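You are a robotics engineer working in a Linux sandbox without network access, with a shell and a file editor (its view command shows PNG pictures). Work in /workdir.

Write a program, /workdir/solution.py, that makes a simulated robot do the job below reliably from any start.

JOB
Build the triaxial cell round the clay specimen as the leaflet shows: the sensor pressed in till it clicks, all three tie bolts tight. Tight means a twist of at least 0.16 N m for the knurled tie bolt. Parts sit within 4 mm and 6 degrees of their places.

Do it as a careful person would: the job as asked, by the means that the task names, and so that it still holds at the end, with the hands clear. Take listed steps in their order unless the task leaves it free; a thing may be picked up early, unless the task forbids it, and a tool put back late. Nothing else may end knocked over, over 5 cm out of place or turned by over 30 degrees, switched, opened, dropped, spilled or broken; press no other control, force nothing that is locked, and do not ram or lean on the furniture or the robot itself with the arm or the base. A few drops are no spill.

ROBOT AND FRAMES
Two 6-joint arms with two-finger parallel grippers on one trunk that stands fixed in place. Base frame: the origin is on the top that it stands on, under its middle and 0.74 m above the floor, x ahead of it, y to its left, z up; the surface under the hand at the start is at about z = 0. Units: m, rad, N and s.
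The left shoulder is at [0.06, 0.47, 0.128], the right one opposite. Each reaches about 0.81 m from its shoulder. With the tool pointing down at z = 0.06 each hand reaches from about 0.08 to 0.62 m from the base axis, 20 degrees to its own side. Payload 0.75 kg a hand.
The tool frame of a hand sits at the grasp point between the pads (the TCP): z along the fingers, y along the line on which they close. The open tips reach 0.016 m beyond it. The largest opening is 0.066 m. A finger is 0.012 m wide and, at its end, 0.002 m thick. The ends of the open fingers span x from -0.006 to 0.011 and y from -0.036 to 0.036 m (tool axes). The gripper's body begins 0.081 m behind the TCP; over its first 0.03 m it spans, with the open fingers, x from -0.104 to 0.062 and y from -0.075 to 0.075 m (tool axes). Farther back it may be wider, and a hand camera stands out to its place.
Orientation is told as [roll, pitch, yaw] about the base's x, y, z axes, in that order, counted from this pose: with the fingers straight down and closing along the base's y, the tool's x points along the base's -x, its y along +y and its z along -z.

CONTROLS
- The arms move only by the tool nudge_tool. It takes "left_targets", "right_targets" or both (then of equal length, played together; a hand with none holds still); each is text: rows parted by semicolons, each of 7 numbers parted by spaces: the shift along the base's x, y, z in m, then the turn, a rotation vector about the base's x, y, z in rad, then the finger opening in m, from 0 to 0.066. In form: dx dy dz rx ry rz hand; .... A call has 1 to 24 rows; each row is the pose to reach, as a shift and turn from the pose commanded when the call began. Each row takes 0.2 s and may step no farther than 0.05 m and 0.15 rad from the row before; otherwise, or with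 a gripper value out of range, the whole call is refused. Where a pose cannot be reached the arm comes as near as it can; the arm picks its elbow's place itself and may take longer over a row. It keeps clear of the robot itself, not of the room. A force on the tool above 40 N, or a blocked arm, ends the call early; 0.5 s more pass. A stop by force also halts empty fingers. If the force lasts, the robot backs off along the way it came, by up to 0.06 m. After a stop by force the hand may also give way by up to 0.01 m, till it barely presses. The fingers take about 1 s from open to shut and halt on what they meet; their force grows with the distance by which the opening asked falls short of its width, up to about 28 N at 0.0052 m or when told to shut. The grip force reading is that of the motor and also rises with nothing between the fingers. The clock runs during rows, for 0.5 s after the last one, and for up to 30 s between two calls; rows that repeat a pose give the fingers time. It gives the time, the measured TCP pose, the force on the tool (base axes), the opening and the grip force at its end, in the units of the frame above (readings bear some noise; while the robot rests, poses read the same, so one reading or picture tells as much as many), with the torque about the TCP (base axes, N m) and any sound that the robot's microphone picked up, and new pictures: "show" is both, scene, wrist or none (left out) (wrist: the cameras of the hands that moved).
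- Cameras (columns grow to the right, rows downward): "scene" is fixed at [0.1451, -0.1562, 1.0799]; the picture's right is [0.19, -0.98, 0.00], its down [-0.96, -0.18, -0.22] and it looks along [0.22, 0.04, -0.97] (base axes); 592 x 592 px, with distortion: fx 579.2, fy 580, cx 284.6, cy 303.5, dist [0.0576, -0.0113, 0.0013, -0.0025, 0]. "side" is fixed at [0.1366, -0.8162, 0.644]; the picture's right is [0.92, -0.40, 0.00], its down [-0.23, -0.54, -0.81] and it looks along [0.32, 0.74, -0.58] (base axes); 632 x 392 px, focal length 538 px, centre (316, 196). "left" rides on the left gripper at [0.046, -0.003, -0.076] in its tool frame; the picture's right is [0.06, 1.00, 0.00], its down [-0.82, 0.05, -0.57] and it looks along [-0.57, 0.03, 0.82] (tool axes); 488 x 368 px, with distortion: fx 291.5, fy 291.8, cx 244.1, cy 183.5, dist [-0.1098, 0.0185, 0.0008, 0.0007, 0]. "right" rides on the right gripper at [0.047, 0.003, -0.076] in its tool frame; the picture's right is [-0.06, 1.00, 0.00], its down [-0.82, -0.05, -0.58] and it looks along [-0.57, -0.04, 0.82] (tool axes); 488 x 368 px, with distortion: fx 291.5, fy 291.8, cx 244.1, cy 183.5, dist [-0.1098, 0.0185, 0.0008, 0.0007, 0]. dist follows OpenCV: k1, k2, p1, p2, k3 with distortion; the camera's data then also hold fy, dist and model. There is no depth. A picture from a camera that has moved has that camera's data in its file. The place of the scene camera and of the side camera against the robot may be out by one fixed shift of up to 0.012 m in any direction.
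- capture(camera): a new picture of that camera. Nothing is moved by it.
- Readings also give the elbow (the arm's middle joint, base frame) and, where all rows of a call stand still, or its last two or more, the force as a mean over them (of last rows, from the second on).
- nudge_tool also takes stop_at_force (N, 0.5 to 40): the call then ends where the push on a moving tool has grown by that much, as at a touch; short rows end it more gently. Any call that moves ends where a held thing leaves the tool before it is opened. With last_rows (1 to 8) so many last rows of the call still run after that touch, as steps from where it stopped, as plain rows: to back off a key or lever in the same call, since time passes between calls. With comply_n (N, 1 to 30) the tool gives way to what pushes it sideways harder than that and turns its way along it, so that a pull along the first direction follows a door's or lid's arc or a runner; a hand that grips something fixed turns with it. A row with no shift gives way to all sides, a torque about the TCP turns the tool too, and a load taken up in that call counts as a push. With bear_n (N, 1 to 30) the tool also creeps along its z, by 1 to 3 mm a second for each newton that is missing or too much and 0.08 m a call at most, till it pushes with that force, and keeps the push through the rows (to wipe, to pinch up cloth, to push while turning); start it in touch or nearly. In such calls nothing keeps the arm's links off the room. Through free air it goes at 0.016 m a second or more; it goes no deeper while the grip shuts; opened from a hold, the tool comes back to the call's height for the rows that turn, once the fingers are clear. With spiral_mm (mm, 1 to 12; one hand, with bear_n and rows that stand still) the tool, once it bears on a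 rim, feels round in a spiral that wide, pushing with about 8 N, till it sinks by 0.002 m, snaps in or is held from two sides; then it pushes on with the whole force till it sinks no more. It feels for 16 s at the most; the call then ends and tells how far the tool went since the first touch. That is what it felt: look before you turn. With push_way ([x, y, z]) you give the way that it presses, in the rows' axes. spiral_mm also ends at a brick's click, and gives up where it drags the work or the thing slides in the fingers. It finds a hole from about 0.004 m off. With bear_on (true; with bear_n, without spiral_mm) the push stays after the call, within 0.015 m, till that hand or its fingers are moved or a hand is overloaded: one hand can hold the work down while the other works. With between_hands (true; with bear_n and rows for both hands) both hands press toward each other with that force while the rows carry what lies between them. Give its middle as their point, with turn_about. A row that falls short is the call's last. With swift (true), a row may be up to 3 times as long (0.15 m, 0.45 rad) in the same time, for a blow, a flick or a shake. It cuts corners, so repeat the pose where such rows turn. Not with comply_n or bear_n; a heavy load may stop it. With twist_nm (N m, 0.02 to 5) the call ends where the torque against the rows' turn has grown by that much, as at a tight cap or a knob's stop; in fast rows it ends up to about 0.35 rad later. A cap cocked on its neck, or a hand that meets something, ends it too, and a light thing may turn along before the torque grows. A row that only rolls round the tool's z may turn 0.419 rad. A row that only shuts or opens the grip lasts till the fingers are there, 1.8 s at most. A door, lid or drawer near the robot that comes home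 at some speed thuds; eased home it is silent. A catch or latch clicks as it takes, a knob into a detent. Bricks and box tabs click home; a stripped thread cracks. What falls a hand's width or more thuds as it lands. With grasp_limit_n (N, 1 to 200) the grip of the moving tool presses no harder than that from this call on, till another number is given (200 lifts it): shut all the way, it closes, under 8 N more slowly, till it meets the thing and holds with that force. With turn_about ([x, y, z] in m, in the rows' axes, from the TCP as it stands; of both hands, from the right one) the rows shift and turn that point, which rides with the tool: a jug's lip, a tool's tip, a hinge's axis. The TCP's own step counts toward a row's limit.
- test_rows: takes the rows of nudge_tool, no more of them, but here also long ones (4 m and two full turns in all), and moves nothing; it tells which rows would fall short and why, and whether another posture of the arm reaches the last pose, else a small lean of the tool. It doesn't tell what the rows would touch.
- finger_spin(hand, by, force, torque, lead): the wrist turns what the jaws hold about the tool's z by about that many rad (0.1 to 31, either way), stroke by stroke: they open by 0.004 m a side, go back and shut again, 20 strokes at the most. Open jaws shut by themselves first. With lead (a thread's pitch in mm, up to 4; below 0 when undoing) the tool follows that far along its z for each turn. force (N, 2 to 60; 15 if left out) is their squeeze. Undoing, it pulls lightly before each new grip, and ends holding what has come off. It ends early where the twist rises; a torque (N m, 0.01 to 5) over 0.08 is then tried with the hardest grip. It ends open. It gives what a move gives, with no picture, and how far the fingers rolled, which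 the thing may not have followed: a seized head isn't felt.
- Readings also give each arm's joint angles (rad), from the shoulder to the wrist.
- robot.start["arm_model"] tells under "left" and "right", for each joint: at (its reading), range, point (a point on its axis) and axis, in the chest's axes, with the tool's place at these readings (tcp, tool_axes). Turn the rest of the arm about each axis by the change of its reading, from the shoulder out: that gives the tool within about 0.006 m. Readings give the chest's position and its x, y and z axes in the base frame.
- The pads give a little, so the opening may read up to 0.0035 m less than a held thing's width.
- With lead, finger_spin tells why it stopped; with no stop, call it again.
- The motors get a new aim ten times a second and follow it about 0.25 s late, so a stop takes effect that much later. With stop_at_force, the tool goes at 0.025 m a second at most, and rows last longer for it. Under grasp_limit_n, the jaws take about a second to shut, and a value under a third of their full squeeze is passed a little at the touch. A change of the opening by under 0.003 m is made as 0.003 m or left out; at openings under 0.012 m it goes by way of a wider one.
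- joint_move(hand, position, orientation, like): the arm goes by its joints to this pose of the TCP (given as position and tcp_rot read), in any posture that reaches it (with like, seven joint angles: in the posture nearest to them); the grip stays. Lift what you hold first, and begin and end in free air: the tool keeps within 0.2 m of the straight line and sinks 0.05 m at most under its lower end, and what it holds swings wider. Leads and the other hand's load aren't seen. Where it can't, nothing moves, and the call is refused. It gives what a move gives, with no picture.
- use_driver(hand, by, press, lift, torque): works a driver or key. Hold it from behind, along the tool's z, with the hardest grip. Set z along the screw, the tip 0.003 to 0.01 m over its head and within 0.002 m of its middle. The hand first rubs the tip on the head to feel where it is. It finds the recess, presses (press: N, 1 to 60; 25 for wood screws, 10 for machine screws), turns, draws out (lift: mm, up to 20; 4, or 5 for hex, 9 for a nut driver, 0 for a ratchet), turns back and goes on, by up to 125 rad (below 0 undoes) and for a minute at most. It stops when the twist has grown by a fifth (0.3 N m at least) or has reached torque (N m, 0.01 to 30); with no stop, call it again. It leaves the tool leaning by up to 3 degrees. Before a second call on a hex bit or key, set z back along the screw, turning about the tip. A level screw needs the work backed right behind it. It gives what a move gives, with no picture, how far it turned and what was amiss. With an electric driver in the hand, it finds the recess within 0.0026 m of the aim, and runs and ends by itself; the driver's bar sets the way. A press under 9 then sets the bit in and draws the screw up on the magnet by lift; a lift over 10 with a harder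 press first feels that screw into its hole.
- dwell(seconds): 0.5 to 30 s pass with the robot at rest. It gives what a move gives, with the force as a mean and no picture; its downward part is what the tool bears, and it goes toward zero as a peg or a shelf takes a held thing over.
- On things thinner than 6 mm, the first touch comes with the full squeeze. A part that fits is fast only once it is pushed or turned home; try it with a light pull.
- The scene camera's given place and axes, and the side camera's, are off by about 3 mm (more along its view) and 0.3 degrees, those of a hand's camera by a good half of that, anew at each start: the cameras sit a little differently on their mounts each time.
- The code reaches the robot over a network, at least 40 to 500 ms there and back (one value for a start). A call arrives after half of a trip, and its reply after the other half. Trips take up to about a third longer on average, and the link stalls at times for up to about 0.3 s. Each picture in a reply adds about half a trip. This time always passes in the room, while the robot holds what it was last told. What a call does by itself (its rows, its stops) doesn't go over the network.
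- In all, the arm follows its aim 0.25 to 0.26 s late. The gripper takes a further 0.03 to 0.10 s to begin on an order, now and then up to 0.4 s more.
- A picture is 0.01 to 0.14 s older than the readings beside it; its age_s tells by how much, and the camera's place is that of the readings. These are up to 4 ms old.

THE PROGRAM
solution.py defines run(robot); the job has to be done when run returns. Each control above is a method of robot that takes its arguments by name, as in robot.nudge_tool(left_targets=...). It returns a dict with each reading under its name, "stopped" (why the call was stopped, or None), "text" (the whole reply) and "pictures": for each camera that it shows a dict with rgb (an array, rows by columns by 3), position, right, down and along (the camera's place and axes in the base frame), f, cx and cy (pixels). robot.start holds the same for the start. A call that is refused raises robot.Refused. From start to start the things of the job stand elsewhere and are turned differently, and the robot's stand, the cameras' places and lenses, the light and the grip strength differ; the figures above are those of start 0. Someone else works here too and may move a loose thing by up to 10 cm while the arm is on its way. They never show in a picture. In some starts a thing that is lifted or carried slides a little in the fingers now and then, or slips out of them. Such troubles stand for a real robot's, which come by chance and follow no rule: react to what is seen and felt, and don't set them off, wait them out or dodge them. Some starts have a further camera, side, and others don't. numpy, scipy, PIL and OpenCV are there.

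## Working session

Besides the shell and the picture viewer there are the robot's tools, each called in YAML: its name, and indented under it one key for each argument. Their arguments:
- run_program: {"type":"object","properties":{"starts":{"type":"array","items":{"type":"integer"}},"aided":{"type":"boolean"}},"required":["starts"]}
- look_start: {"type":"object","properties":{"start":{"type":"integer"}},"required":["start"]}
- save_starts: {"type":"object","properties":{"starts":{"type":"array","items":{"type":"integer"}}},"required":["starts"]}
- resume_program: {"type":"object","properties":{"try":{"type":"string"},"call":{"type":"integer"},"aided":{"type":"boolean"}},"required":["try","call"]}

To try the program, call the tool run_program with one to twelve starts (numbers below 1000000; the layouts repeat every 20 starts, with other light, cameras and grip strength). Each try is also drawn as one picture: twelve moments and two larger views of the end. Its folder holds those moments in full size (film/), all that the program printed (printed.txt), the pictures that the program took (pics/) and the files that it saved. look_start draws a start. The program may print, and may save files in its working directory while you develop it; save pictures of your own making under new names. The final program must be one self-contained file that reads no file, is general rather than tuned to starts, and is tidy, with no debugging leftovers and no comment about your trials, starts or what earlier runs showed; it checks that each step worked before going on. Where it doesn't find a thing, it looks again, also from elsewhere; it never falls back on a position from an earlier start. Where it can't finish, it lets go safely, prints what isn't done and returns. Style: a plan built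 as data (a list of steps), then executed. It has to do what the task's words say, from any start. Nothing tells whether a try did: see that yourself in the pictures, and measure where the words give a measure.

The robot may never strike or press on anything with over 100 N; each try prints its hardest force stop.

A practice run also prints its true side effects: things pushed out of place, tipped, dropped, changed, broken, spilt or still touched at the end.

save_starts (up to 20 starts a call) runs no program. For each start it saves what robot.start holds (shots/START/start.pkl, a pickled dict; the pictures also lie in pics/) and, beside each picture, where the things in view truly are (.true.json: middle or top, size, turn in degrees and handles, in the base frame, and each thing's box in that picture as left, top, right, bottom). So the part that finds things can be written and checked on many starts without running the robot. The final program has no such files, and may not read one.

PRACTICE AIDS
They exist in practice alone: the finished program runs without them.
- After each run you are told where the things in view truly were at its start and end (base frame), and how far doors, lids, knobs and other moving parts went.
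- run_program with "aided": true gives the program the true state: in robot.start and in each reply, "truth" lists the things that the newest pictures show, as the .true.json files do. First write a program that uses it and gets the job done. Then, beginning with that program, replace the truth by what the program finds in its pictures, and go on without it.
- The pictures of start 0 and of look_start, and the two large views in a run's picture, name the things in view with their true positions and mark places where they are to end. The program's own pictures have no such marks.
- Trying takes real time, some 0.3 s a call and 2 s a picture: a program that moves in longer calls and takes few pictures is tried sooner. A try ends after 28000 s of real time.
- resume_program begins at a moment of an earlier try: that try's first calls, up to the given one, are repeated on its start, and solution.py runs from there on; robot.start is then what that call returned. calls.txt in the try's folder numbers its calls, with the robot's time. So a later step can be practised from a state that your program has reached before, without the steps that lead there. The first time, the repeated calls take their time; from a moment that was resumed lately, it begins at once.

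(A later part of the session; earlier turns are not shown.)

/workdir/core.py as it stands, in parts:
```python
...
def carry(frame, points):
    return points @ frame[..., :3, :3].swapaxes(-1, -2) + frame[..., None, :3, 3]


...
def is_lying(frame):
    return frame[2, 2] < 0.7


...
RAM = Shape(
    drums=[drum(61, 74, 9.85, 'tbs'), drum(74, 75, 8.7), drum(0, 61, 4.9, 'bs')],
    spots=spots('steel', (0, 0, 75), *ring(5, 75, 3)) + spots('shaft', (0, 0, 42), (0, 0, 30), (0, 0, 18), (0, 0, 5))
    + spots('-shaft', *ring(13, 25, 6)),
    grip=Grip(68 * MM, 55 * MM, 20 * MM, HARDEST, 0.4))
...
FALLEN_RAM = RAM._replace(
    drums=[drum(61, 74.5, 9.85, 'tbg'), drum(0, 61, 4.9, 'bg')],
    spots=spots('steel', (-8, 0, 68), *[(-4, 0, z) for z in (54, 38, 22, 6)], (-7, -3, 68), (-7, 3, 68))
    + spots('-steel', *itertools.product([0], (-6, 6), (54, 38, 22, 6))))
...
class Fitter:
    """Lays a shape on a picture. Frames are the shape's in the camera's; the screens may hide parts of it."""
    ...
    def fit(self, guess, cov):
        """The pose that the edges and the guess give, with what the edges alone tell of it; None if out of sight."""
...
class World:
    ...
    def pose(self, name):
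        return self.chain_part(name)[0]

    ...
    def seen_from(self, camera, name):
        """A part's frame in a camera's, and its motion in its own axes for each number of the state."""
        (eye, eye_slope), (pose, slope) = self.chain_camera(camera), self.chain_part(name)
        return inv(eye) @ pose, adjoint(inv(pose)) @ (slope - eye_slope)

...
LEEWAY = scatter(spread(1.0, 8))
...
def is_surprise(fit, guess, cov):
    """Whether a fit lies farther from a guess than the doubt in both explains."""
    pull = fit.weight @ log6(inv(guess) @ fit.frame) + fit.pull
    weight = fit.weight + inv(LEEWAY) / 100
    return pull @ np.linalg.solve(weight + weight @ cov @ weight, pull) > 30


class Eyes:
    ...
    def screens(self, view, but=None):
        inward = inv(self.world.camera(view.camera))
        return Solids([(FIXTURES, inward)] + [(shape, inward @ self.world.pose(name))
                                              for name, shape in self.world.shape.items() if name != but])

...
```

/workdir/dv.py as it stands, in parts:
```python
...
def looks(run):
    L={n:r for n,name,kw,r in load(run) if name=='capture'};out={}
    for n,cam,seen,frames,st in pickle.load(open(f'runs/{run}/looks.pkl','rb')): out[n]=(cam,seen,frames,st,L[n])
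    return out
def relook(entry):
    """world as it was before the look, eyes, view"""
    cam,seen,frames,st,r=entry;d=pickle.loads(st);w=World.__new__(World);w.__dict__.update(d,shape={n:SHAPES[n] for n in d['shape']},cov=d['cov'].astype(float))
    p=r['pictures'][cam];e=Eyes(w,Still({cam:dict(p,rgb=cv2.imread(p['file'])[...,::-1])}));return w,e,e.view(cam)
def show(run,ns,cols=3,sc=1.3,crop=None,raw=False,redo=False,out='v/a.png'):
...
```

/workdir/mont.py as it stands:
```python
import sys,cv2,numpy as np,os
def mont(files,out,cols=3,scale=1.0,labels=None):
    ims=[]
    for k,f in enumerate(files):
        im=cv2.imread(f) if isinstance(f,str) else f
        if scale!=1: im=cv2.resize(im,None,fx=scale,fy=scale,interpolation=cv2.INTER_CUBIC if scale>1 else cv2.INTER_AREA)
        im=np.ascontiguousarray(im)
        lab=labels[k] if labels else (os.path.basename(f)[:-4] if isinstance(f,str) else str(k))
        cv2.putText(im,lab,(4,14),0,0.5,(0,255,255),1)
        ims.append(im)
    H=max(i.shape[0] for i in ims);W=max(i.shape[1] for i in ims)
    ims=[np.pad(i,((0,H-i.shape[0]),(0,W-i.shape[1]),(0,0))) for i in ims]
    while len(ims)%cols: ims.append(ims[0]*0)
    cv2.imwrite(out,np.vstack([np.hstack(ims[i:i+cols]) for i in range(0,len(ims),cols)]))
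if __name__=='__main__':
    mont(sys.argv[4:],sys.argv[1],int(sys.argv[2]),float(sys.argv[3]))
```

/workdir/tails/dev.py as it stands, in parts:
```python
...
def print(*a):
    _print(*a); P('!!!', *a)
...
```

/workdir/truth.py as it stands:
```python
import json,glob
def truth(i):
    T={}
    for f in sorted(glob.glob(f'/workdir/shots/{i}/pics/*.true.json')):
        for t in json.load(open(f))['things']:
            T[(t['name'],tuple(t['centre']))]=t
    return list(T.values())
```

```bash
cd /workdir; sed -n 505,646p runs/030_start435/dev.txt | cut -c1-170; cat src/c_view.py
```

```text
STEP 13 fit ram call 424 cpu 92 mem 329
  425 look scene ok: be hd sr rm b1 b2  
!!! LAY ram [510. -90.   0.] heading 179
TAKE ram right cost 2.1 o42 [174.5 -45. ]
  427 move r 20 rows t=798 miss [-0.  -1.8 -0.7] 
  428 look right ok: rm  
  429 move r 5 rows t=801 miss [-0.7 -0.2  0.4] 
  430 look right ok: rm  
  431 move r 3 rows t=804 miss [-0.  -0.6  0.3] tz -0.04 
  432 look right ok: rm  
  433 move r 1 rows t=806 miss [ 0.2 -0.1 -0.1] tz 0.09 
  434 grip r 0 -> 18.700000000000003 31.4 
  435 move r 6 rows t=810 miss [-1.4 -0.3 -1.5] tz 0.10 
  436 look right ok: rm  
     offset ram [ 320.1 -113.   -96.9] lean 1.3 
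     in hand vs plan [-0.4  1.8 -0.7 24.2  4.   3.8]
  439 move l 48 rows t=828 miss [ 1.5 -0.2  2.1] 
  441 move r 23 rows t=839 miss [ 0.5 -0.6  0.5] 
  442 look right ok: rm  
  443 look left ok: rm  
     offset ram [312.5 -84.4 -77.6] lean 85.2 
  444 move r 2 rows t=842 miss [-0.6 -1.6 -1. ] 
  445 look right ok: rm  
  446 look left ok: rm  
     offset ram [312.2 -85.6 -90.9] lean 85.2 
  447 move r 1 rows t=844 miss [-0.  -0.1  0.4] 
  448 look right ok: rm  
  449 look left ok: rm  
     offset ram [313.  -84.  -93.5] lean 85.4 
  450 move r 10 rows t=848 miss [-0.5 -0.8 -0.8] tz -0.12 
  451 grip r 34 -> 33.6 0.1 
  452 move r 7 rows t=853 miss [ 0.1  0.7 -0. ] 
!!! find again ram 452
  453 look scene ok: be hd sr b1 b2 b3  
  454 move r 18 rows t=859 miss [-0.1  0.3 -0.8] 
  455 look right ok:  
  456 move r 9 rows t=865 miss [ 0.5 -0.5  0.2] 
  457 look right ok:  BAD ram
  458 move r 15 rows t=872 miss [ 0.1 -0.7 -0.3] 
  459 look right ok: rm b1  
     FOUND ram [547.  -88.6   4.9] lean 85
  460 look scene ok: be hd sr rm b1 b2 b3  
TAKE ram right cost 2.1 o42 [-48.6  32.9]
  461 move r 11 rows t=878 miss [-0.2 -1.3 -0.9] 
  462 look right ok:  BAD ram
!!! fit ram: the ram is not where it was
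  463 grip r 34 -> 33.6 0.0 
  464 move r 8 rows t=883 miss [0.4 0.2 0.6] 
!!! find again ram 464
  465 look scene ok: be hd sr b1 b2 b3  
  466 move r 18 rows t=891 miss [-0.   0.6 -0.2] 
  467 look right ok:  
  468 move r 11 rows t=902 miss [-0.1  0.5  0.1] 
  469 look right ok: be hd te b1 b2  
  470 move r 12 rows t=915 miss [ 1.1 -0.   0.9] 
  471 look right ok: rm b1  
     FOUND ram [547.1 -88.6   6. ] lean 85
  472 look scene ok: be hd sr rm b1 b2 b3  
TAKE ram right cost 2.1 o42 [131.2 -32.9]
  474 move r 21 rows t=927 miss [-1.  -0.3 -1.7] 
  475 look right ok: rm  
  476 move r 5 rows t=930 miss [-0.3  0.8  1.1] 
  477 look right ok: rm  
  478 move r 3 rows t=932 miss [-0.3  1.2  0.3] tz 0.07 
  479 look right ok:  BAD ram
!!! fit ram: the ram is not where it was
  480 grip r 34 -> 33.6 0.1 
  481 move r 8 rows t=937 miss [-0.3  0.1 -0.5] 
!!! find again ram 481
  482 look scene ok: be hd sr b1 b2 b3  
  484 move r 18 rows t=946 miss [-0.5 -0.3  1.2] 
  485 look right ok: be te rm b1  
     FOUND ram [547.5 -88.5   5.7] lean 85
  486 look scene ok: be hd sr rm b1 b2 b3  
TAKE ram right cost 5.1 o42 [-48.6  32.9]
  487 move r 13 rows t=953 miss [-0.  -0.3 -0.2] 
  488 look right ok: rm  
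  489 move r 5 rows t=956 miss [0.5 0.9 0.9] 
  490 look right ok:  BAD ram
!!! fit ram: the ram is not where it was
  491 grip r 34 -> 33.6 0.0 
  492 move r 8 rows t=960 miss [ 0.  -0.5 -0.5] 
!!! find again ram 492
  493 look scene ok: be hd sr b1 b2 b3  
  494 move r 18 rows t=968 miss [-0.6  0.3  2.2] 
  495 look right ok:  
  496 move r 11 rows t=979 miss [-0.6 -0.4 -0.1] 
  497 look right ok: be hd te b1 b2  
  498 move r 12 rows t=992 miss [ 0.8 -0.6 -0.9] 
  499 look right ok: rm b1  
     FOUND ram [547.4 -88.3   5. ] lean 85
  500 look scene ok: be hd sr rm b1 b2 b3  
TAKE ram right cost 5.0 o42 [132.2 -32.9]
  502 move r 22 rows t=1004 miss [-0.7 -0.8 -1.6] 
  503 look right ok: rm  
  504 move r 5 rows t=1007 miss [-0.4  0.5 -0.2] 
  505 look right ok:  BAD ram
!!! fit ram: the ram is not where it was
  506 grip r 34 -> 33.6 0.2 
  507 move r 8 rows t=1011 miss [-0.  -0.1 -1. ] 
!!! find again ram 507
  508 look scene ok: be hd sr b1 b2 b3  
  510 move r 19 rows t=1021 miss [ 0.6 -0.   0.9] 
  511 look right ok: be te rm b1  
     FOUND ram [547.7 -88.3   4.8] lean 85
  512 look scene ok: be hd sr rm b1 b2 b3  
TAKE ram right cost 7.5 o42 [132.5 -17.9]
  514 move r 14 rows t=1030 miss [ 0.3 -1.5  0.6] 
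  515 look right ok: rm  
  516 move r 6 rows t=1034 miss [-1.  -0.8 -0.7] 
  517 look right ok:  BAD ram
!!! fit ram: the ram is not where it was
  518 grip r 34 -> 33.6 0.1 
  519 move r 8 rows t=1038 miss [0.1 0.4 0.8] 
!!! find again ram 519
  520 look scene ok: be hd sr b1 b2 b3  
  522 move r 17 rows t=1050 miss [ 0.7  0.4 -1.8] 
  523 look right ok:  
  524 move r 11 rows t=1061 miss [-0.1 -0.7  1.1] 
  525 look right ok: be hd te b1 b2  
  526 move r 12 rows t=1074 miss [1.6 0.9 0.1] 
  527 look right ok: rm b1  
     FOUND ram [548.  -87.2   6. ] lean 85
  528 look scene ok: be hd sr rm b1 b2 b3  
TAKE ram right cost 7.9 o42 [-46.9  10.4]
  529 move r 10 rows t=1080 miss [-1.8  1.1  0.9] 
  530 look right ok: rm  
  531 move r 6 rows t=1083 miss [-0.2 -1.4  0.8] 
  532 look right ok:  BAD ram
!!! fit ram: the ram is not where it was
  533 grip r 34 -> 33.6 0.1 
  534 move r 8 rows t=1088 miss [1.  0.  1.6] 
!!! find again ram 534
  535 look scene ok: be hd sr b1 b2 b3  
  536 move r 12 rows t=1095 miss [-1.   0.1  2.2] 
  537 look right ok:  
  538 move r 11 rows t=1105 miss [ 0.5 -0.9 -1.5] 
  539 look right ok: be hd te b1 b2  
  540 move r 12 rows t=1118 miss [ 0.7 -1.  -2.3] 
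  541 look right ok: rm b1  
     FOUND ram [548.2 -87.9   5. ] lean 85
!!! GAVE UP fit ram


# ---------------------------------------------------------------- pictures

# Mean and spread of log(red / green), log(blue / green) and log(green), all against the table's.
COLOURS = {
    'red': ((0.65, -0.03, -0.52), (0.16, 0.10, 0.35)),
    'clay': ((0.38, -0.31, -0.50), (0.09, 0.12, 0.40)),
    'brass': ((0.16, -0.48, -0.18), (0.08, 0.18, 0.40)),
    'yellow': ((0.10, -0.85, 0.15), (0.09, 0.30, 0.26)),
    'stone': ((0.01, -0.02, 0.30), (0.04, 0.06, 0.11)),
    'black': ((-0.01, 0.06, -0.92), (0.06, 0.09, 0.28)),
    'iron': ((-0.03, 0.08, -0.42), (0.045, 0.06, 0.24)),
    'steel': ((-0.02, 0.06, -0.06), (0.035, 0.035, 0.30)),
    'shaft': ((-0.01, 0.0, -0.50), (0.045, 0.06, 0.20)),
    'glass': ((-0.09, 0.06, -0.05), (0.05, 0.04, 0.20)),
    'paper': ((0.01, 0.0, 0.18), (0.04, 0.05, 0.14)),
}
TO_RATIOS, WHITE = np.array([[1, -1, 0], [0, -1, 1], [0, 1, 0]], np.float32), np.log(255 + 4)
TO_CONTRAST = np.array([[1 / 3, 1 / 3, 1 / 3], [1.22, -1.22, 0], [0.71, 0.71, -1.41]], np.float32)
DIRECTIONS = 8
GLEAM = 0.55        # half the angle that the pale stripe spans on a polished rod
Outline = namedtuple('Outline', 'points tangents outward')


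def outline(shape, eye, focal):
    """Points on the edges of a shape as seen from the eye, about three pixels apart."""
    def count(length, at, least, most):
        return int(np.clip(length * focal / norm(eye - at) / 3, least, most))

    pieces = []
    for x, y, low, high, radius, edges in shape.drums:
        axis = np.array([x, y, 0])
        facing, distance = bearing(eye - axis), norm((eye - axis)[:2])
        for letter, height in (('t', high), ('b', low)):
            if letter in edges:
                out = ring(1, 0, count(2 * np.pi * radius, axis + height * Z, 10, 90), facing + 0.05)
                pieces.append((axis + height * Z + radius * out, np.cross(Z, out), out))
        if {'s', 'g'} & set(edges) and distance > 1.3 * radius:
            middle, half = (facing, np.arccos(radius / distance)) if 's' in edges else (np.pi + wrap(facing - np.pi) / 2, GLEAM)
            number = count((high - low) * distance / norm(eye - axis - high * Z), axis + high * Z, 2, 30)
            heights = low + (high - low) * (np.arange(number) + 0.7) / (number + 0.4)
            for side in (-1, 1):
                out = np.tile(level(middle + side * half), (number, 1))
                pieces.append((axis + heights[:, None] * Z + radius * out, np.tile(Z, (number, 1)), out))
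    for start, end in shape.lines:
        number = count(norm(end - start), start, 2, 25)
        points = start + (np.arange(number)[:, None] + 1) / (number + 1) * (end - start)
        pieces.append((points, np.tile((end - start) / norm(end - start), (number, 1)), 0 * points))
    return Outline(*map(np.vstack, zip(*pieces)))


class View:
    """One picture: its lens, its edges and colours, and where the robot is in the way."""

    def __init__(self, camera, picture):
        self.camera, self.rgb = camera, np.array(picture['rgb'], np.uint8)
        self.focal = np.array([picture['f'], picture.get('fy', picture['f'])])
        self.centre = np.array([picture['cx'], picture['cy']])
        self.distortion = picture.get('dist', np.zeros(5))
        self.contrast = cv2.GaussianBlur(np.float32(self.rgb), (0, 0), 0.6) @ TO_CONTRAST.T
        self.size = np.array(self.rgb.shape[1::-1])
        self.open_depth = np.pad(np.full(self.size[::-1] - 6, 9, np.float32), 3)
        self.table, self.angles, self.seen = np.zeros(3), None, {}

    def project(self, points):
        """The pixels of points given in the camera's frame."""
        depth = np.maximum(points[..., 2], 1e-3)
        x, y = np.clip(points[..., 0] / depth, -2, 2), np.clip(points[..., 1] / depth, -2, 2)
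        k1, k2, p1, p2, k3 = self.distortion
        square = x * x + y * y
        scale = 1 + square * (k1 + square * (k2 + square * k3))
        return np.stack([x * scale + 2 * p1 * x * y + p2 * (square + 2 * x * x),
                         y * scale + 2 * p2 * x * y + p1 * (square + 2 * y * y)], -1) * self.focal + self.centre

    def at(self, image, pixels):
        column, row = np.moveaxis(np.clip(pixels + 0.5, 0, self.size - 1).astype(int), -1, 0)
        return image[row, column]

    def block_out(self, centres, radii, margin):
        """Marks what a group of balls, given in the camera's frame, hides."""
        points = (centres[:, None] + radii[:, None, None] * ring(1, 0, 8)).reshape(-1, 3)
        points = points[np.abs(points[:, :2]).max(1) < 2 * (points[:, 2] - 0.004)]
        if len(points) > 2:
            mask = np.zeros(self.open_depth.shape, np.uint8)
            hull = cv2.convexHull(self.project(points).round().astype(np.int32))
            cv2.polylines(cv2.fillConvexPoly(mask, hull, 1), [hull], True, 1, 2 * margin + 1)
            np.minimum(self.open_depth, points[:, 2].min() - radii.max(), out=self.open_depth, where=mask > 0)

    def shows(self, points):
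        return (points[..., 2] > 0.03) & (points[..., 2] < self.at(self.open_depth, self.project(points)))

    def resolves(self, points):
        """From afar a hand's camera looks too flatly over the table to be trusted."""
        return norm(points, axis=-1) < (0.58 if self.camera in HANDS else np.inf)

    @cached_property
    def colours(self):
        return np.log(cv2.GaussianBlur(np.float32(self.rgb), (0, 0), 0.9) + 4) @ TO_RATIOS.T

    def likeness(self, colour, pixels):
        """From 0 to 1, how much these pixels have a colour, or with a minus sign before its name, have it not."""
        mean, sigma = COLOURS[colour.lstrip('-')]
        clipped = TO_RATIOS @ np.minimum(inv(TO_RATIOS) @ (self.table + mean), WHITE)
        like = np.exp(-(((self.at(self.colours, pixels) - clipped) / sigma) ** 2).sum(-1) / 4)
        return 1 - like if colour[0] == '-' else like

    @cached_property
    def edge_maps(self):
        """How strongly each pixel lies on an edge that faces each of some directions."""
        across, down = cv2.Sobel(self.contrast, -1, 1, 0) / 8, cv2.Sobel(self.contrast, -1, 0, 1) / 8
        xx, xy, yy = (across * across).sum(-1), (across * down).sum(-1), (down * down).sum(-1)
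        strengths = np.array([np.sqrt(np.abs(c * c * xx + 2 * c * s * xy + s * s * yy))
                              for c, s, _ in ring(1, 0, 2 * DIRECTIONS)[:DIRECTIONS].astype(np.float32)])
        strengths = np.clip(strengths - 0.75 * np.roll(strengths, DIRECTIONS // 2, 0) - 0.5, 0, 7) / 7
        return np.uint8([255 * cv2.GaussianBlur(strength, (0, 0), 1.0) for strength in strengths])

    def best_shift(self, pixels, normals, reach):
        """The shift in the picture that lays an outline best on edges, and its score."""
        if len(pixels) > 150:
            keep = np.linspace(0, len(pixels) - 1, 150).astype(int)
            pixels, normals = pixels[keep], normals[keep]
        steps = np.arange(-reach, reach + 1, 1 + reach // 25)
        facing = np.round(bearing(normals) * DIRECTIONS / np.pi).astype(int) % DIRECTIONS
        columns, rows = (np.clip(pixels[:, k, None] + steps + 0.5, 0, self.size[k] - 1).astype(int) for k in (0, 1))
        scores = self.edge_maps[facing[:, None, None], rows[:, :, None], columns[:, None, :]].mean(0) / 255
        scores *= 1 - 0.1 * (steps[:, None] ** 2 + steps ** 2) / reach ** 2
        row, column = np.unravel_index(scores.argmax(), scores.shape)
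        return scores.max(), steps[[column, row]]

    def nearest_edges(self, pixels, normals, reach):
        """Along each normal, the offset of the likeliest edge and its strength."""
        steps = np.arange(-reach - 1, reach + 1.1, 0.5)
        profile = 0
        for aside in (-1, 0, 1):
            grid = (pixels + aside * normals[:, ::-1] * [1, -1])[:, None] + steps[:, None] * normals[:, None]
            profile = profile + cv2.remap(self.contrast, grid.astype(np.float32), None, cv2.INTER_LINEAR,
                                          borderMode=cv2.BORDER_REPLICATE) / 3
        slope = norm(profile[:, 2:] - profile[:, :-2], axis=-1)
        before, here, after, steps = slope[:, :-2], slope[:, 1:-1], slope[:, 2:], steps[2:-2]
        merit = np.where((here > before) & (here >= after), np.sqrt(here) * np.exp(-(steps / reach) ** 2), 0)
        best = np.arange(len(pixels)), merit.argmax(1)
        bend = np.minimum(before[best] - 2 * here[best] + after[best], -1e-6)
        offset = np.clip(0.25 * (before[best] - after[best]) / bend, -0.5, 0.5)
        return steps[best[1]] + offset, np.where(merit[best] > 0, here[best], 0)


# ---------------------------------------------------------------- fitting a shape to a picture

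Fit = namedtuple('Fit', 'frame weight pull support colour count')
NUDGES = np.array([exp6(step) for step in np.eye(6) * 1e-5])
FAINTEST_EDGE, EDGE_BIAS, SHAPE_ERROR = 2.5, 0.2, 0.12 * MM


class Fitter:
    """Lays a shape on a picture. Frames are the shape's in the camera's; the screens may hide parts of it."""

    def __init__(self, view, shape, screens):
        self.view, self.shape, self.screens = view, shape, screens
        self.itself = Solids([(shape, np.eye(4))])

    def unscreened(self, frame, points):
        points = carry(frame, points)
        return self.view.shows(points) & ~self.screens.hide(points, np.zeros(3), 1.5 * MM)

    def visible(self, frame):
        eye = inv(frame)[:3, 3]
        edges = outline(self.shape, eye, self.view.focal[0])
        keep = self.unscreened(frame, edges.points) & ~self.itself.hide(edges.points, eye, -0.2 * MM)
        return Outline(*(array[keep] for array in edges))

    def drawn(self, frame, edges):
        """Pixels and normals of an outline, and how its pixels move with each of the six numbers of the pose."""
        pixels = self.view.project(carry(frame, edges.points))
        along = self.view.project(carry(frame, edges.points + 1e-4 * edges.tangents)) - pixels
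        normals = along[:, ::-1] * [1, -1] / (norm(along, axis=1, keepdims=True) + 1e-12)
        motion = (self.view.project(carry(frame @ NUDGES, edges.points)) - pixels) / 1e-5
        return pixels, normals, np.moveaxis(motion, 0, -1)

    def rough(self, frame, edges, cov):
        """Searches the poses that the covariance allows: shifts in the picture, and the two chief changes of form."""
        pixels, normals, motion = self.drawn(frame, edges)
        root = np.linalg.cholesky(cov)
        reach = int(np.clip(3 * norm(motion.mean(0) @ root, 2), 3, 70))
        form = np.einsum('ni,nij->nj', normals, motion - motion.mean(0)) @ root
        grids = []
        for mode in np.linalg.svd(form, full_matrices=False)[2][:2]:
            steps = min(int(np.percentile(np.abs(form @ mode), 92) + 0.3), 4)
            grids.append([2.3 * k / (steps + 0.3) * root @ mode for k in range(-steps, steps + 1)])
        best = -1, pixels
        for first, second in itertools.product(*grids):
            tried = self.view.project(carry(frame @ exp6(first + second), edges.points))
            tried += pixels.mean(0) - tried.mean(0)
            score, offset = self.view.best_shift(tried, normals, reach)
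            score *= 1 - 0.015 * norm(np.linalg.solve(root, first + second)) ** 2
            if score > best[0]:
                best = score, tried + offset
        return best[1]

    def fit(self, guess, cov):
        """The pose that the edges and the guess give, with what the edges alone tell of it; None if out of sight."""
        frame, edges = guess, self.visible(guess)
        if len(edges.points) < 14:
            return None
        prior, targets = inv(cov), self.rough(guess, edges, cov)
        for reach in (0, 0, 4, 3, 2, 2):
            if reach in (4, 3):
                edges = self.visible(frame)
                if len(edges.points) < 14:
                    return None
            pixels, normals, motion = self.drawn(frame, edges)
            swell = (self.view.project(carry(frame, edges.points + 1e-5 * edges.outward)) - pixels) / 1e-5
            slopes = np.einsum('ni,nij->nj', normals, np.dstack([motion, swell]))
            if reach:
                offsets, strengths = self.view.nearest_edges(pixels, normals, reach)
                trust = np.clip((strengths - FAINTEST_EDGE) / 6, 0, 1)
            else:
                offsets, trust = ((targets - pixels) * normals).sum(1), np.full(len(pixels), 0.25)
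            step = np.zeros(7)
            for _ in range(4):
                weights = trust / (1 + ((offsets - slopes @ step) / (0.3 * reach or 50)) ** 2)
                weights *= 4 * min(1, 30 / (weights.sum() + 1e-9))
                told = slopes.T @ (slopes * weights[:, None]) + np.diag([0] * 6 + [(0.25 * MM) ** -2])
                pull = slopes.T @ (weights * offsets)
                step = np.linalg.solve(told + np.pad(prior, (0, 1)), pull - np.r_[prior @ log6(inv(guess) @ frame), 0])
            frame = frame @ exp6(step[:6])
        weight = told[:6, :6] - np.outer(told[6, :6], told[6, :6]) / told[6, 6]
        middle = edges.points.mean(0)
        pixel = norm(carry(frame, middle)) / self.view.focal[0]
        bias = np.hypot(EDGE_BIAS * pixel, SHAPE_ERROR)
        soften = inv(np.eye(6) + weight @ scatter(np.repeat([bias, bias / edges.points.std(0).max()], 3), shift(middle)))
        on_edge = (np.abs(offsets - slopes @ step) < max(0.9, 0.35 * MM / pixel)) & (strengths > FAINTEST_EDGE + 1)
        return Fit(frame, soften @ weight, soften @ (pull - told @ step)[:6], on_edge.mean(), self.colour(frame), len(pixels))

    def better_turn(self, frame):
        """For a round shape with slots, the turn about its axis that lays them clearly better on edges, or else 0."""
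        edges = self.visible(frame)
        slots = Outline(*(array[~edges.outward.any(1)] for array in edges))

        def score(angle):
            return self.view.best_shift(*self.drawn(frame @ rigid(turn(Z, angle)), slots)[:2], 1)[0]

        if len(slots.points) < 20 or score(0) > 0.5:
            return 0
        best = max(np.arange(-0.25, 0.25, 0.01), key=score)
        return best if score(best) > max(score(0) + 0.2, 0.5) else 0

    def colour(self, frame):
        """How well the spots of the shape that are in sight have their colours."""
        own = [spot for spot in self.shape.spots if spot.colour[0] != '-']
        seen = self.unscreened(frame, np.reshape([spot.point for spot in own], (-1, 3)))
        likes = [self.view.likeness(spot.colour, self.view.project(carry(frame, spot.point)[0]))
                 for spot in itertools.compress(own, seen)]
        return np.mean(likes) if likes else 0.5
```

```bash
cd /workdir; python3 -c "
from dv import *
show('030_start435',[459,462,475,477,479,488,490,503,505,517,530,532],cols=4,sc=1.3,crop=('ram',40,260))
"
```

```text
(no output)
```

View /workdir/v/a.png

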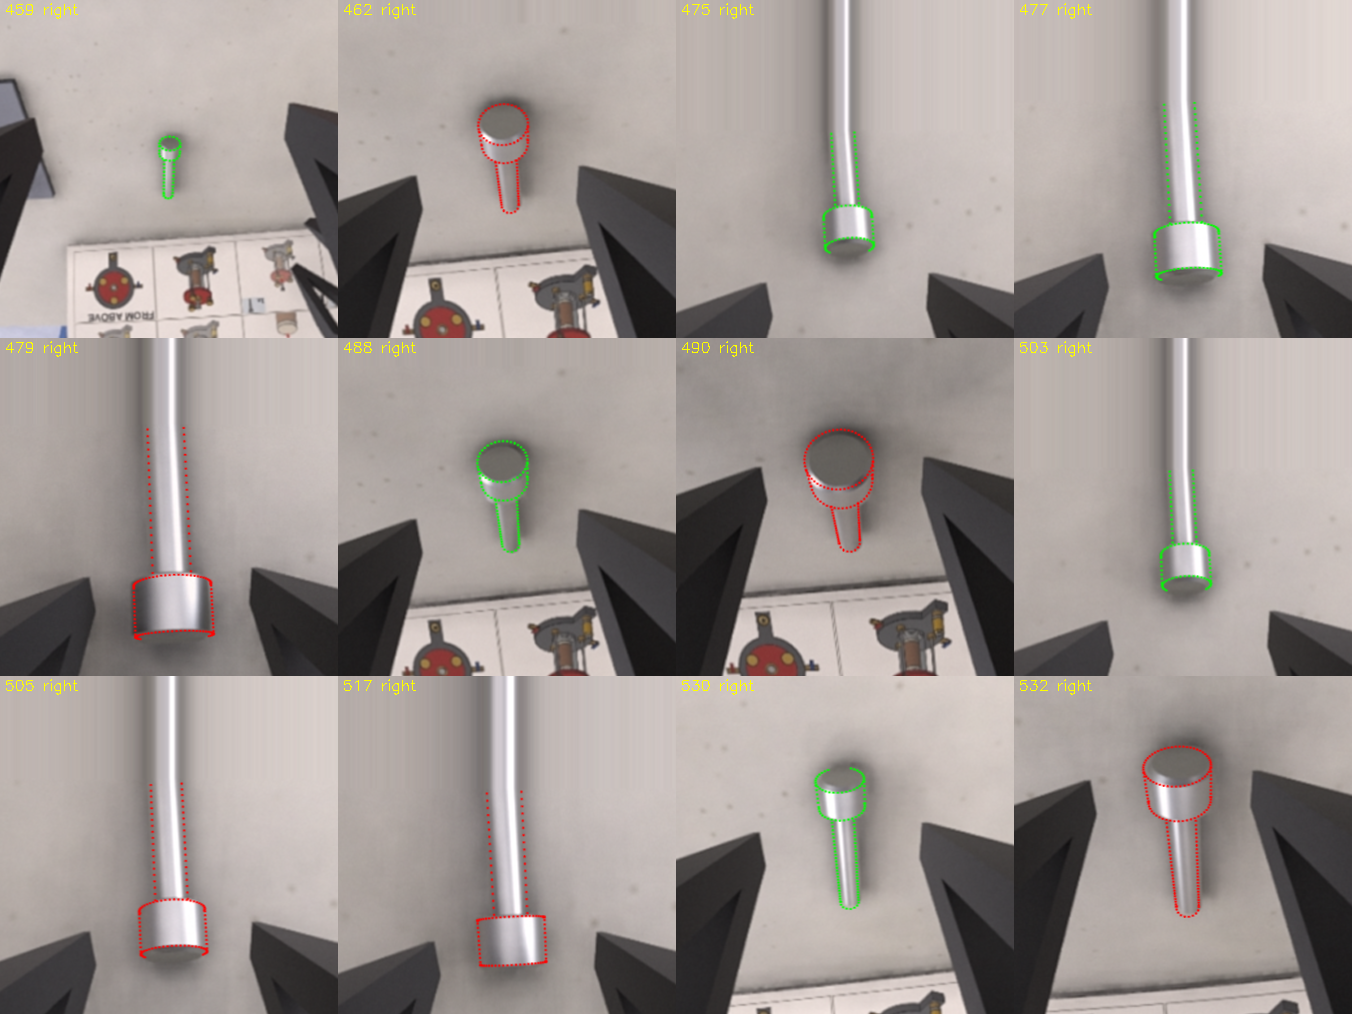

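```bash
cd /workdir; cat > t33.py <<'E'
from dv import *
import re
for run in ['030_start435','030_start424','030_start432','030_start433','030_start428']:
    K=looks(run)
    for n,en in K.items():
        cam,seen,frames,st,r=en
        if 'ram' not in frames or cam=='scene': continue
        w,e,v=relook(en)
        if 'ram' not in w.shape or w.holder['ram'] or not is_lying(w.pose('ram')): continue
        guess,slope=w.seen_from(cam,'ram');cov=slope@w.cov@slope.T
        if norm(guess[:3,3])>0.3: continue
        s=''
        for sh in (FALLEN_RAM,RAM):
            f=Fitter(v,sh,e.screens(v,'ram')).fit(guess,cov+LEEWAY)
            s+=' | '+('None' if not f else 'sup %.2f col %.2f n %d d %s surprise %d'%(f.support,f.colour,f.count,(carry(f.frame,0.068*Z)-carry(guess,0.068*Z))[0]*1000,is_surprise(f,guess,cov)))
        print(run[-3:],n,seen['ram'],'%.2f'%norm(guess[:3,3]),s)
E
python3 t33.py
```

```text
435 462 False 0.22  | sup 0.47 col 0.67 n 110 d [ 0.3 -1.8 -1.4] surprise 0 | sup 0.55 col 0.39 n 108 d [ 0.3 -1.9 -1.7] surprise 0
435 475 True 0.20  | sup 0.66 col 0.85 n 104 d [ 0.9 -1.4  1. ] surprise 0 | sup 0.68 col 0.14 n 95 d [ 0.1 -0.7 -0.8] surprise 0
435 477 True 0.15  | sup 0.50 col 0.78 n 136 d [ 0.6 -0.5  1.3] surprise 0 | sup 0.63 col 0.15 n 122 d [-0.6 -0.1 -0.6] surprise 0
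435 479 False 0.13  | sup 0.59 col 0.80 n 160 d [-0.2 -1.2  3.6] surprise 1 | sup 0.64 col 0.13 n 139 d [-0.8 -0.4  0.1] surprise 0
435 488 True 0.22  | sup 0.50 col 0.66 n 110 d [ 0.1 -2.1 -1.2] surprise 0 | sup 0.61 col 0.38 n 106 d [ 0.  -2.3 -1.4] surprise 0
435 490 False 0.18  | sup 0.38 col 0.58 n 138 d [ 1.  -0.6 -0.2] surprise 0 | sup 0.47 col 0.33 n 134 d [ 1.1 -0.7 -0.4] surprise 0
435 503 True 0.20  | sup 0.66 col 0.84 n 103 d [-0.4 -1.1  0.5] surprise 0 | sup 0.62 col 0.15 n 95 d [-1.1 -0.6 -1.1] surprise 0
435 505 False 0.15  | sup 0.47 col 0.78 n 139 d [ 0.7 -0.5  1.5] surprise 0 | sup 0.65 col 0.16 n 122 d [-0.5 -0.1 -0.6] surprise 0
435 515 True 0.18  | sup 0.65 col 0.83 n 102 d [ 0.1 -1.4  0.6] surprise 0 | sup 0.57 col 0.22 n 92 d [-1.2 -0.9 -0.2] surprise 0
435 517 False 0.13  | sup 0.43 col 0.71 n 112 d [ 1.4 -0.9  2.2] surprise 1 | sup 0.44 col 0.33 n 113 d [-2.2  0.2 -0.5] surprise 0
435 530 True 0.21  | sup 0.56 col 0.91 n 133 d [-0.2  0.2  0.5] surprise 0 | sup 0.61 col 0.22 n 124 d [ 1.4  0.2 -0.2] surprise 0
435 532 False 0.17  | sup 0.46 col 0.84 n 163 d [-0.6 -0.4 -0.1] surprise 0 | sup 0.58 col 0.27 n 159 d [ 1.5 -0.  -0. ] surprise 0
424 473 True 0.20  | sup 0.50 col 0.82 n 109 d [ 2.9 -0.7  0.9] surprise 0 | sup 0.84 col 0.69 n 102 d [ 2.2 -0.4 -0.4] surprise 0
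424 475 False 0.15  | sup 0.46 col 0.80 n 142 d [ 2.5 -1.1  0.9] surprise 0 | sup 0.86 col 0.72 n 127 d [ 0.4  0.2 -1. ] surprise 0
424 484 True 0.22  | sup 0.57 col 0.60 n 107 d [-1.5  0.9  1.2] surprise 0 | sup 0.81 col 0.75 n 102 d [-1.9  1.   0.2] surprise 0
424 486 False 0.18  | sup 0.48 col 0.66 n 131 d [-0.4  0.5  0.7] surprise 0 | sup 0.79 col 0.79 n 126 d [-0.5  0.5 -0. ] surprise 0
424 495 True 0.17  | sup 0.92 col 0.85 n 107 d [ 2.1 -0.7  1. ] surprise 0 | sup 0.81 col 0.56 n 106 d [ 1.7  0.  -0.7] surprise 0
424 497 True 0.12  | sup 0.55 col 0.71 n 129 d [ 0.2 -0.3  1.9] surprise 0 | sup 0.75 col 0.58 n 130 d [ 0.1  0.4 -0.3] surprise 0
424 499 True 0.10  | sup 0.56 col 0.72 n 146 d [-0.1  0.4 -2.5] surprise 0 | sup 0.77 col 0.61 n 146 d [-0.2  0.7 -1.1] surprise 0
432 514 True 0.19  | sup 0.52 col 0.50 n 104 d [ 0.8 -2.   2.1] surprise 0 | sup 0.47 col 0.68 n 93 d [ 0.9 -0.5  0.9] surprise 0
432 527 False 0.22  | sup 0.64 col 0.77 n 113 d [-4.7  0.4  1.1] surprise 0 | sup 0.90 col 0.54 n 111 d [-4.7  0.7 -0.5] surprise 1
432 540 True 0.21  | sup 0.62 col 0.92 n 135 d [-3.6  0.  -2.1] surprise 0 | sup 0.54 col 0.63 n 123 d [-0.3 -1.5 -0.6] surprise 0
432 542 False 0.17  | sup 0.37 col 0.94 n 163 d [ 0.6  0.1 -1.2] surprise 0 | sup 0.71 col 0.39 n 156 d [-0.1  1.   1.1] surprise 0
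432 551 True 0.18  | sup 0.85 col 0.90 n 97 d [-1.   0.4  1.5] surprise 0 | sup 0.70 col 0.75 n 106 d [3.1 0.8 0.4] surprise 0
432 553 True 0.13  | sup 0.71 col 0.64 n 124 d [-0.2 -0.1  0.5] surprise 0 | sup 0.68 col 0.49 n 125 d [-0.2  0.6 -1. ] surprise 0
432 556 True 0.11  | sup 0.82 col 0.64 n 140 d [-0.3 -0.1 -0.1] surprise 0 | sup 0.85 col 0.39 n 142 d [-0.3  0.4  1.3] surprise 0
433 556 True 0.21  | sup 0.54 col 0.58 n 128 d [ 0.8 -2.6 -1.9] surprise 0 | sup 0.65 col 0.58 n 124 d [ 0.9 -1.5  0.6] surprise 1
433 558 False 0.17  | sup 0.35 col 0.50 n 157 d [-0.5 -0.3  0.1] surprise 0 | sup 0.70 col 0.60 n 149 d [0.2 0.7 1.6] surprise 1
433 568 True 0.22  | sup 0.70 col 0.46 n 111 d [ 0.9 -0.5  0.4] surprise 0 | sup 0.56 col 0.58 n 113 d [-0.6 -1.6 -0.2] surprise 0
433 570 True 0.18  | sup 0.51 col 0.38 n 144 d [ 0.4 -0.2  1.1] surprise 0 | sup 0.74 col 0.62 n 139 d [ 0.1 -0.3  0.3] surprise 0
433 575 True 0.16  | sup 0.54 col 0.40 n 159 d [ 0.1 -0.1  1.2] surprise 0 | sup 0.74 col 0.58 n 155 d [-0.1 -0.1 -0.3] surprise 0
428 635 True 0.18  | sup 0.60 col 0.85 n 103 d [-3.3 -0.8  1.8] surprise 0 | sup 0.71 col 0.46 n 94 d [-1.8 -0.1  0.3] surprise 0
428 637 True 0.13  | sup 0.64 col 0.87 n 113 d [ 0.4 -0.3  1.5] surprise 0 | sup 0.71 col 0.52 n 115 d [ 0.5  0.4 -0.5] surprise 0
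428 639 True 0.11  | sup 0.66 col 0.81 n 155 d [-2.5  0.4  0.4] surprise 0 | sup 0.78 col 0.51 n 156 d [-0.8  0.6 -0.8] surprise 0
```

```bash
cd /workdir; sed -n 30,200p runs/030_start428/dev.txt | cut -c1-150
```

```text
  39 move r 11 rows t=112 miss [-1.4 -0.2 -2.2] 
  40 look right ok: b2 b3  
  42 move r 22 rows t=123 miss [1.2 0.2 0.8] 
  43 look right ok: be  
  44 move r 12 rows t=127 miss [-0.1  0.6  0.9] 
  45 look right ok: be cy sr s1 s2 cp  
  46 move r 18 rows t=145 miss [0.9 1.1 0.3] 
  47 look right ok: sr rm b1 b2 b3  
STEP 0 press in sensor call 48 cpu 26 mem 249
  49 look scene ok: be hd cy sr s1 s2 cp te rm b1 b2 b3  
TAKE sensor right cost 2.7 o45 [78.4 30.8]
  51 move r 27 rows t=160 miss [-0.6  0.3  4.4] 
  52 look right ok: sr cp te  
  53 move r 4 rows t=164 miss [0.5 0.4 0. ] 
  54 look right ok: sr cp te  
  55 move r 4 rows t=166 miss [ 0.4  0.6 -0.1] tz 0.09 
  56 look right ok: sr cp te  
  57 grip r 0 -> 22.0 28.2 
  58 move r 6 rows t=171 miss [ 0.7  0.1 -2.5] tz -0.09 
  59 look right ok: sr cp te  
     offset sensor [183.4 -95.7  34.6] lean 90.3 
     in hand vs plan [ -0.3  -0.3   0.9  -2.2 -14.    1.3]
  61 move l 30 rows t=180 miss [0.9 0.5 1.8] 
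  63 move r 36 rows t=192 miss [ 0.1 -1.7 -1.8] 
  64 look right ok: be sr cp te  
  65 look left ok: be cy sr te  
     offset sensor [-0.  -0.9 36.9] lean 0.3 
  66 move r 2 rows t=195 miss [ 1.1  0.3 -0.9] 
  67 look right ok: be sr cp te  
  68 look left ok: be cy sr te  
     offset sensor [ 0.8  0.2 25.4] lean 0.4 
  69 move r 2 rows t=198 miss [0.5 1.5 0.2] 
  70 move r 1 rows t=200 miss [-0.9  0.2 -0.4] 
  71 look right ok: be sr cp te  
  72 look left ok: be cy sr te  
     offset sensor [-1.2  0.6 16.4] lean 0.1 
     LOWER
  73 move r 4 rows t=203 miss [ 1.8  2.2 11.9] tz 0.16 
  74 look right ok: be sr cp te  
  75 look left ok: be cy sr te  
     offset sensor [ 2.3  3.4 10.4] lean 1.1 
  76 move r 1 rows t=205 miss [-0.6 -0.  -2.5] tz -0.16 
  77 move r 1 rows t=207 miss [-0.1  0.7 -2.7] 
  78 move r 1 rows t=209 miss [-0.3 -0.3  0.3] 
  79 look right ok: be sr cp te  
  80 look left ok: be cy sr te  
     offset sensor [-0.7 -0.5 17.4] lean 0.3 
  81 move r 4 rows t=212 miss [ 3.7  2.3 10.8] tz 0.12 
  82 look right ok: be sr cp te  
  83 look left ok: be cy sr te  
     offset sensor [-1.4  0.2  9.8] lean 6.7 
  84 move r 1 rows t=215 miss [ 0.6  2.5 -0.4] tz -0.15 
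  85 move r 2 rows t=216 miss [1.1 1.1 0.1] 
  86 move r 1 rows t=218 miss [-0.3  0.5 -1. ] 
  87 look right ok: be sr cp te  
  88 look left ok: be cy sr te  
     offset sensor [-0.9  0.5 17.1] lean 0.2 
  89 move r 4 rows t=221 miss [ 2.4  2.4 13.5] tz 0.12 
  90 look right ok: be sr cp te  
  91 look left ok: be cy sr te  
     offset sensor [ 4.1  3.8 11.8] lean 0.7 
  92 move r 1 rows t=224 miss [0.1 0.4 4.1] tz 0.18 
  93 move r 1 rows t=225 miss [-1.4  1.5  0.5] 
  94 move r 1 rows t=227 miss [-0.4 -0.4  0. ] 
  95 look right ok: be sr cp te  
  96 look left ok: be cy sr te  
     offset sensor [-5.5 -2.4 17.3] lean 4.3 
  97 move r 2 rows t=230 miss [ 0.1 -0.2  0.8] 
  98 look right ok: be hd sr cp te  
  99 look left ok: be cy sr te  
     offset sensor [ 0.1 -0.1 17.5] lean 0.2 
  100 move r 4 rows t=233 miss [-1.5  2.4 14.8] tz 0.58 
  101 look right ok: be hd sr cp te  
  102 look left ok: be cy sr te  
     offset sensor [-1.2  2.7 13. ] lean 1.0 
  103 move r 1 rows t=236 miss [ 1.  -0.6 -2.6] tz -0.11 
  104 move r 1 rows t=238 miss [-0.2  0.3 -0.5] 
  105 look right ok: be hd sr cp te  
  106 look left ok: be cy sr te  
     offset sensor [-0.6  0.3 16.4] lean 0.2 
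  107 move r 4 rows t=241 miss [-1.6  2.2 14.4] tz 0.51 
  108 look right ok: be hd sr cp te  
  109 look left ok: be cy sr te  
     offset sensor [-1.5  3.  12.7] lean 0.9 
  110 move r 1 rows t=243 miss [ 1.  -1.1 -0.2] tz 0.15 
  111 move r 1 rows t=245 miss [ 0.3 -0.3  2.4] 
  112 look right ok: be hd sr cp te  
  113 look left ok: be cy sr te  
     offset sensor [ 0.2 -0.3 19.4] lean 0.1 
  114 move r 3 rows t=248 miss [-0.   1.5  7.1] tz 0.10 
  115 look right ok: be hd sr cp te  
  116 look left ok: be cy sr te  
     offset sensor [-0.3  2.3 12.2] lean 0.5 
  117 move r 1 rows t=251 miss [-0.7 -1.  -2.1] tz 0.15 
  118 move r 1 rows t=252 miss [-0.9 -0.2 -1.5] 
  119 move r 1 rows t=254 miss [ 0.1  0.  -0. ] 
  120 look right ok: be hd sr cp te  
  121 look left ok: be cy sr te  
     offset sensor [-0.3 -0.1 16.7] lean 0.0 
  122 move r 4 rows t=257 miss [-1.1  1.9 14.2] tz 0.92 
  123 look right ok: be hd sr cp te  
  124 look left ok: be cy sr te  
     offset sensor [-0.7  2.1 12.7] lean 0.9 
  125 move r 1 rows t=260 miss [ 0.8 -0.7 -2.5] tz -0.27 
  126 move r 1 rows t=261 miss [-0.4 -0.4 -1.6] 
  127 look right ok: be hd sr cp te  
  128 look left ok: be cy sr te  
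     offset sensor [-1.1 -0.3 15. ] lean 0.3 
  129 move r 4 rows t=264 miss [-1.8  1.3 14.8] tz 0.47 
  130 look right ok: be hd sr cp te  
  131 look left ok: be cy sr te  
     offset sensor [-1.5  1.8 13.3] lean 0.9 
  132 move r 1 rows t=267 miss [ 0.7 -1.  -2.9] tz 0.07 
  133 move r 1 rows t=268 miss [-0.1  0.7 -0.6] 
  134 look right ok: be hd sr cp te  
  135 look left ok: be cy sr te  
     offset sensor [-0.5  0.9 16.7] lean 0.1 
!!! press in sensor: the sensor does not go down on its seat
  136 move r 1 rows t=271 miss [ 0.4 -0.5 -0.2] tz -0.05 
  137 move r 2 rows t=273 miss [ 0.9  0.2 -0.1] tz -0.06 
  138 look scene ok: be hd cy sr s1 s2 cp te rm b1 b2 b3  
!!! press in sensor: the sensor cannot be set down the way it is held
  139 move r 1 rows t=275 miss [-0.1 -0.  -0.2] tz -0.12 
  140 move l 10 rows t=279 miss [-2.4  0.9 -2.4] 
  142 move r 33 rows t=288 miss [ 0.1 -1.1  3.8] 
  143 look right ok: sr cp te  
  144 look left ok: sr b1  
     offset sensor [182.2 -97.1  52.5] lean 91.0 
  145 move r 3 rows t=291 miss [1.6 0.  2. ] 
  146 look right ok: sr cp te  
  147 look left ok: b1  
     offset sensor [184.2 -95.7  39.8] lean 91.0 
  148 move r 1 rows t=294 miss [ 0.7  0.8 -2.8] 
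  149 move r 1 rows t=295 miss [ 0.8  1.  -0.4] 
  150 move r 1 rows t=297 miss [-1.5 -0.6 -1.2] 
  151 look right ok: sr cp te  
  152 look left ok:  
     offset sensor [181.  -96.5  32.5] lean 91.0 
  153 move r 1 rows t=299 miss [ 0.8 -0.1 -0.3] 
  154 look right ok: sr cp te  
  155 look left ok: b1  
     offset sensor [183.2 -95.9  33. ] lean 90.9 
     LOWER
  156 move r 3 rows t=302 miss [0.8 0.6 1.3] tz 0.05 
  157 move r 4 rows t=304 miss [1.5 0.8 2.2] tz 0.06 
  158 move r 5 rows t=307 miss [1.  0.2 1.9] tz -0.05 
  159 look right ok: sr cp te  
  160 look left ok: sr  
     offset sensor [183.1 -95.6 -12.3] lean 91.0 
  161 grip r 37 -> 36.7 0.1 
  162 move r 7 rows t=313 miss [-0.1  1.2  0.7] 
  163 look right ok: sr cp te  
  164 look left ok: sr b1 b2  
     offset sensor [182.6 -96.  -13. ] lean 90.3 
  165 look scene ok: be cy sr s1 s2 cp te b1  
TAKE sensor right cost 2.9 o45 [-102.2  -22.9]
  167 move r 25 rows t=328 miss [0.4 0.3 0.8] 
  168 look right ok: sr  
  169 move r 4 rows t=330 miss [0.7 0.1 2.1] 
  170 look right ok: sr  
  171 move r 1 rows t=332 miss [1.1 0.4 0.2] 
  172 move r 4 rows t=335 miss [ 0.1 -0.3  0.8] tz -0.08 
  173 look right ok: sr  
  174 grip r 0 -> 21.3 28.0 
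  175 move r 6 rows t=340 miss [ 1.1 -0.3 -0.7] tz 0.08 
  176 look right ok: sr  
     offset sensor [182.8 -96.4  36.7] lean 90.1 
     in hand vs plan [ 0.7  0.2 -0.1  2.9 -4.4  0.1]
  178 move l 36 rows t=350 miss [ 0.3  0.1 -0.8] 
  180 move r 43 rows t=361 miss [ 0.4  0.  -0.1] 
  181 look right ok: hd sr cp te  
```

```bash
cd /workdir; python3 -c "
from dv import *
show('030_start428',[71,72,74,75,82,83,101,102,123,124,130,131],cols=4,sc=1.0)
"
```

```text
(no output)
```

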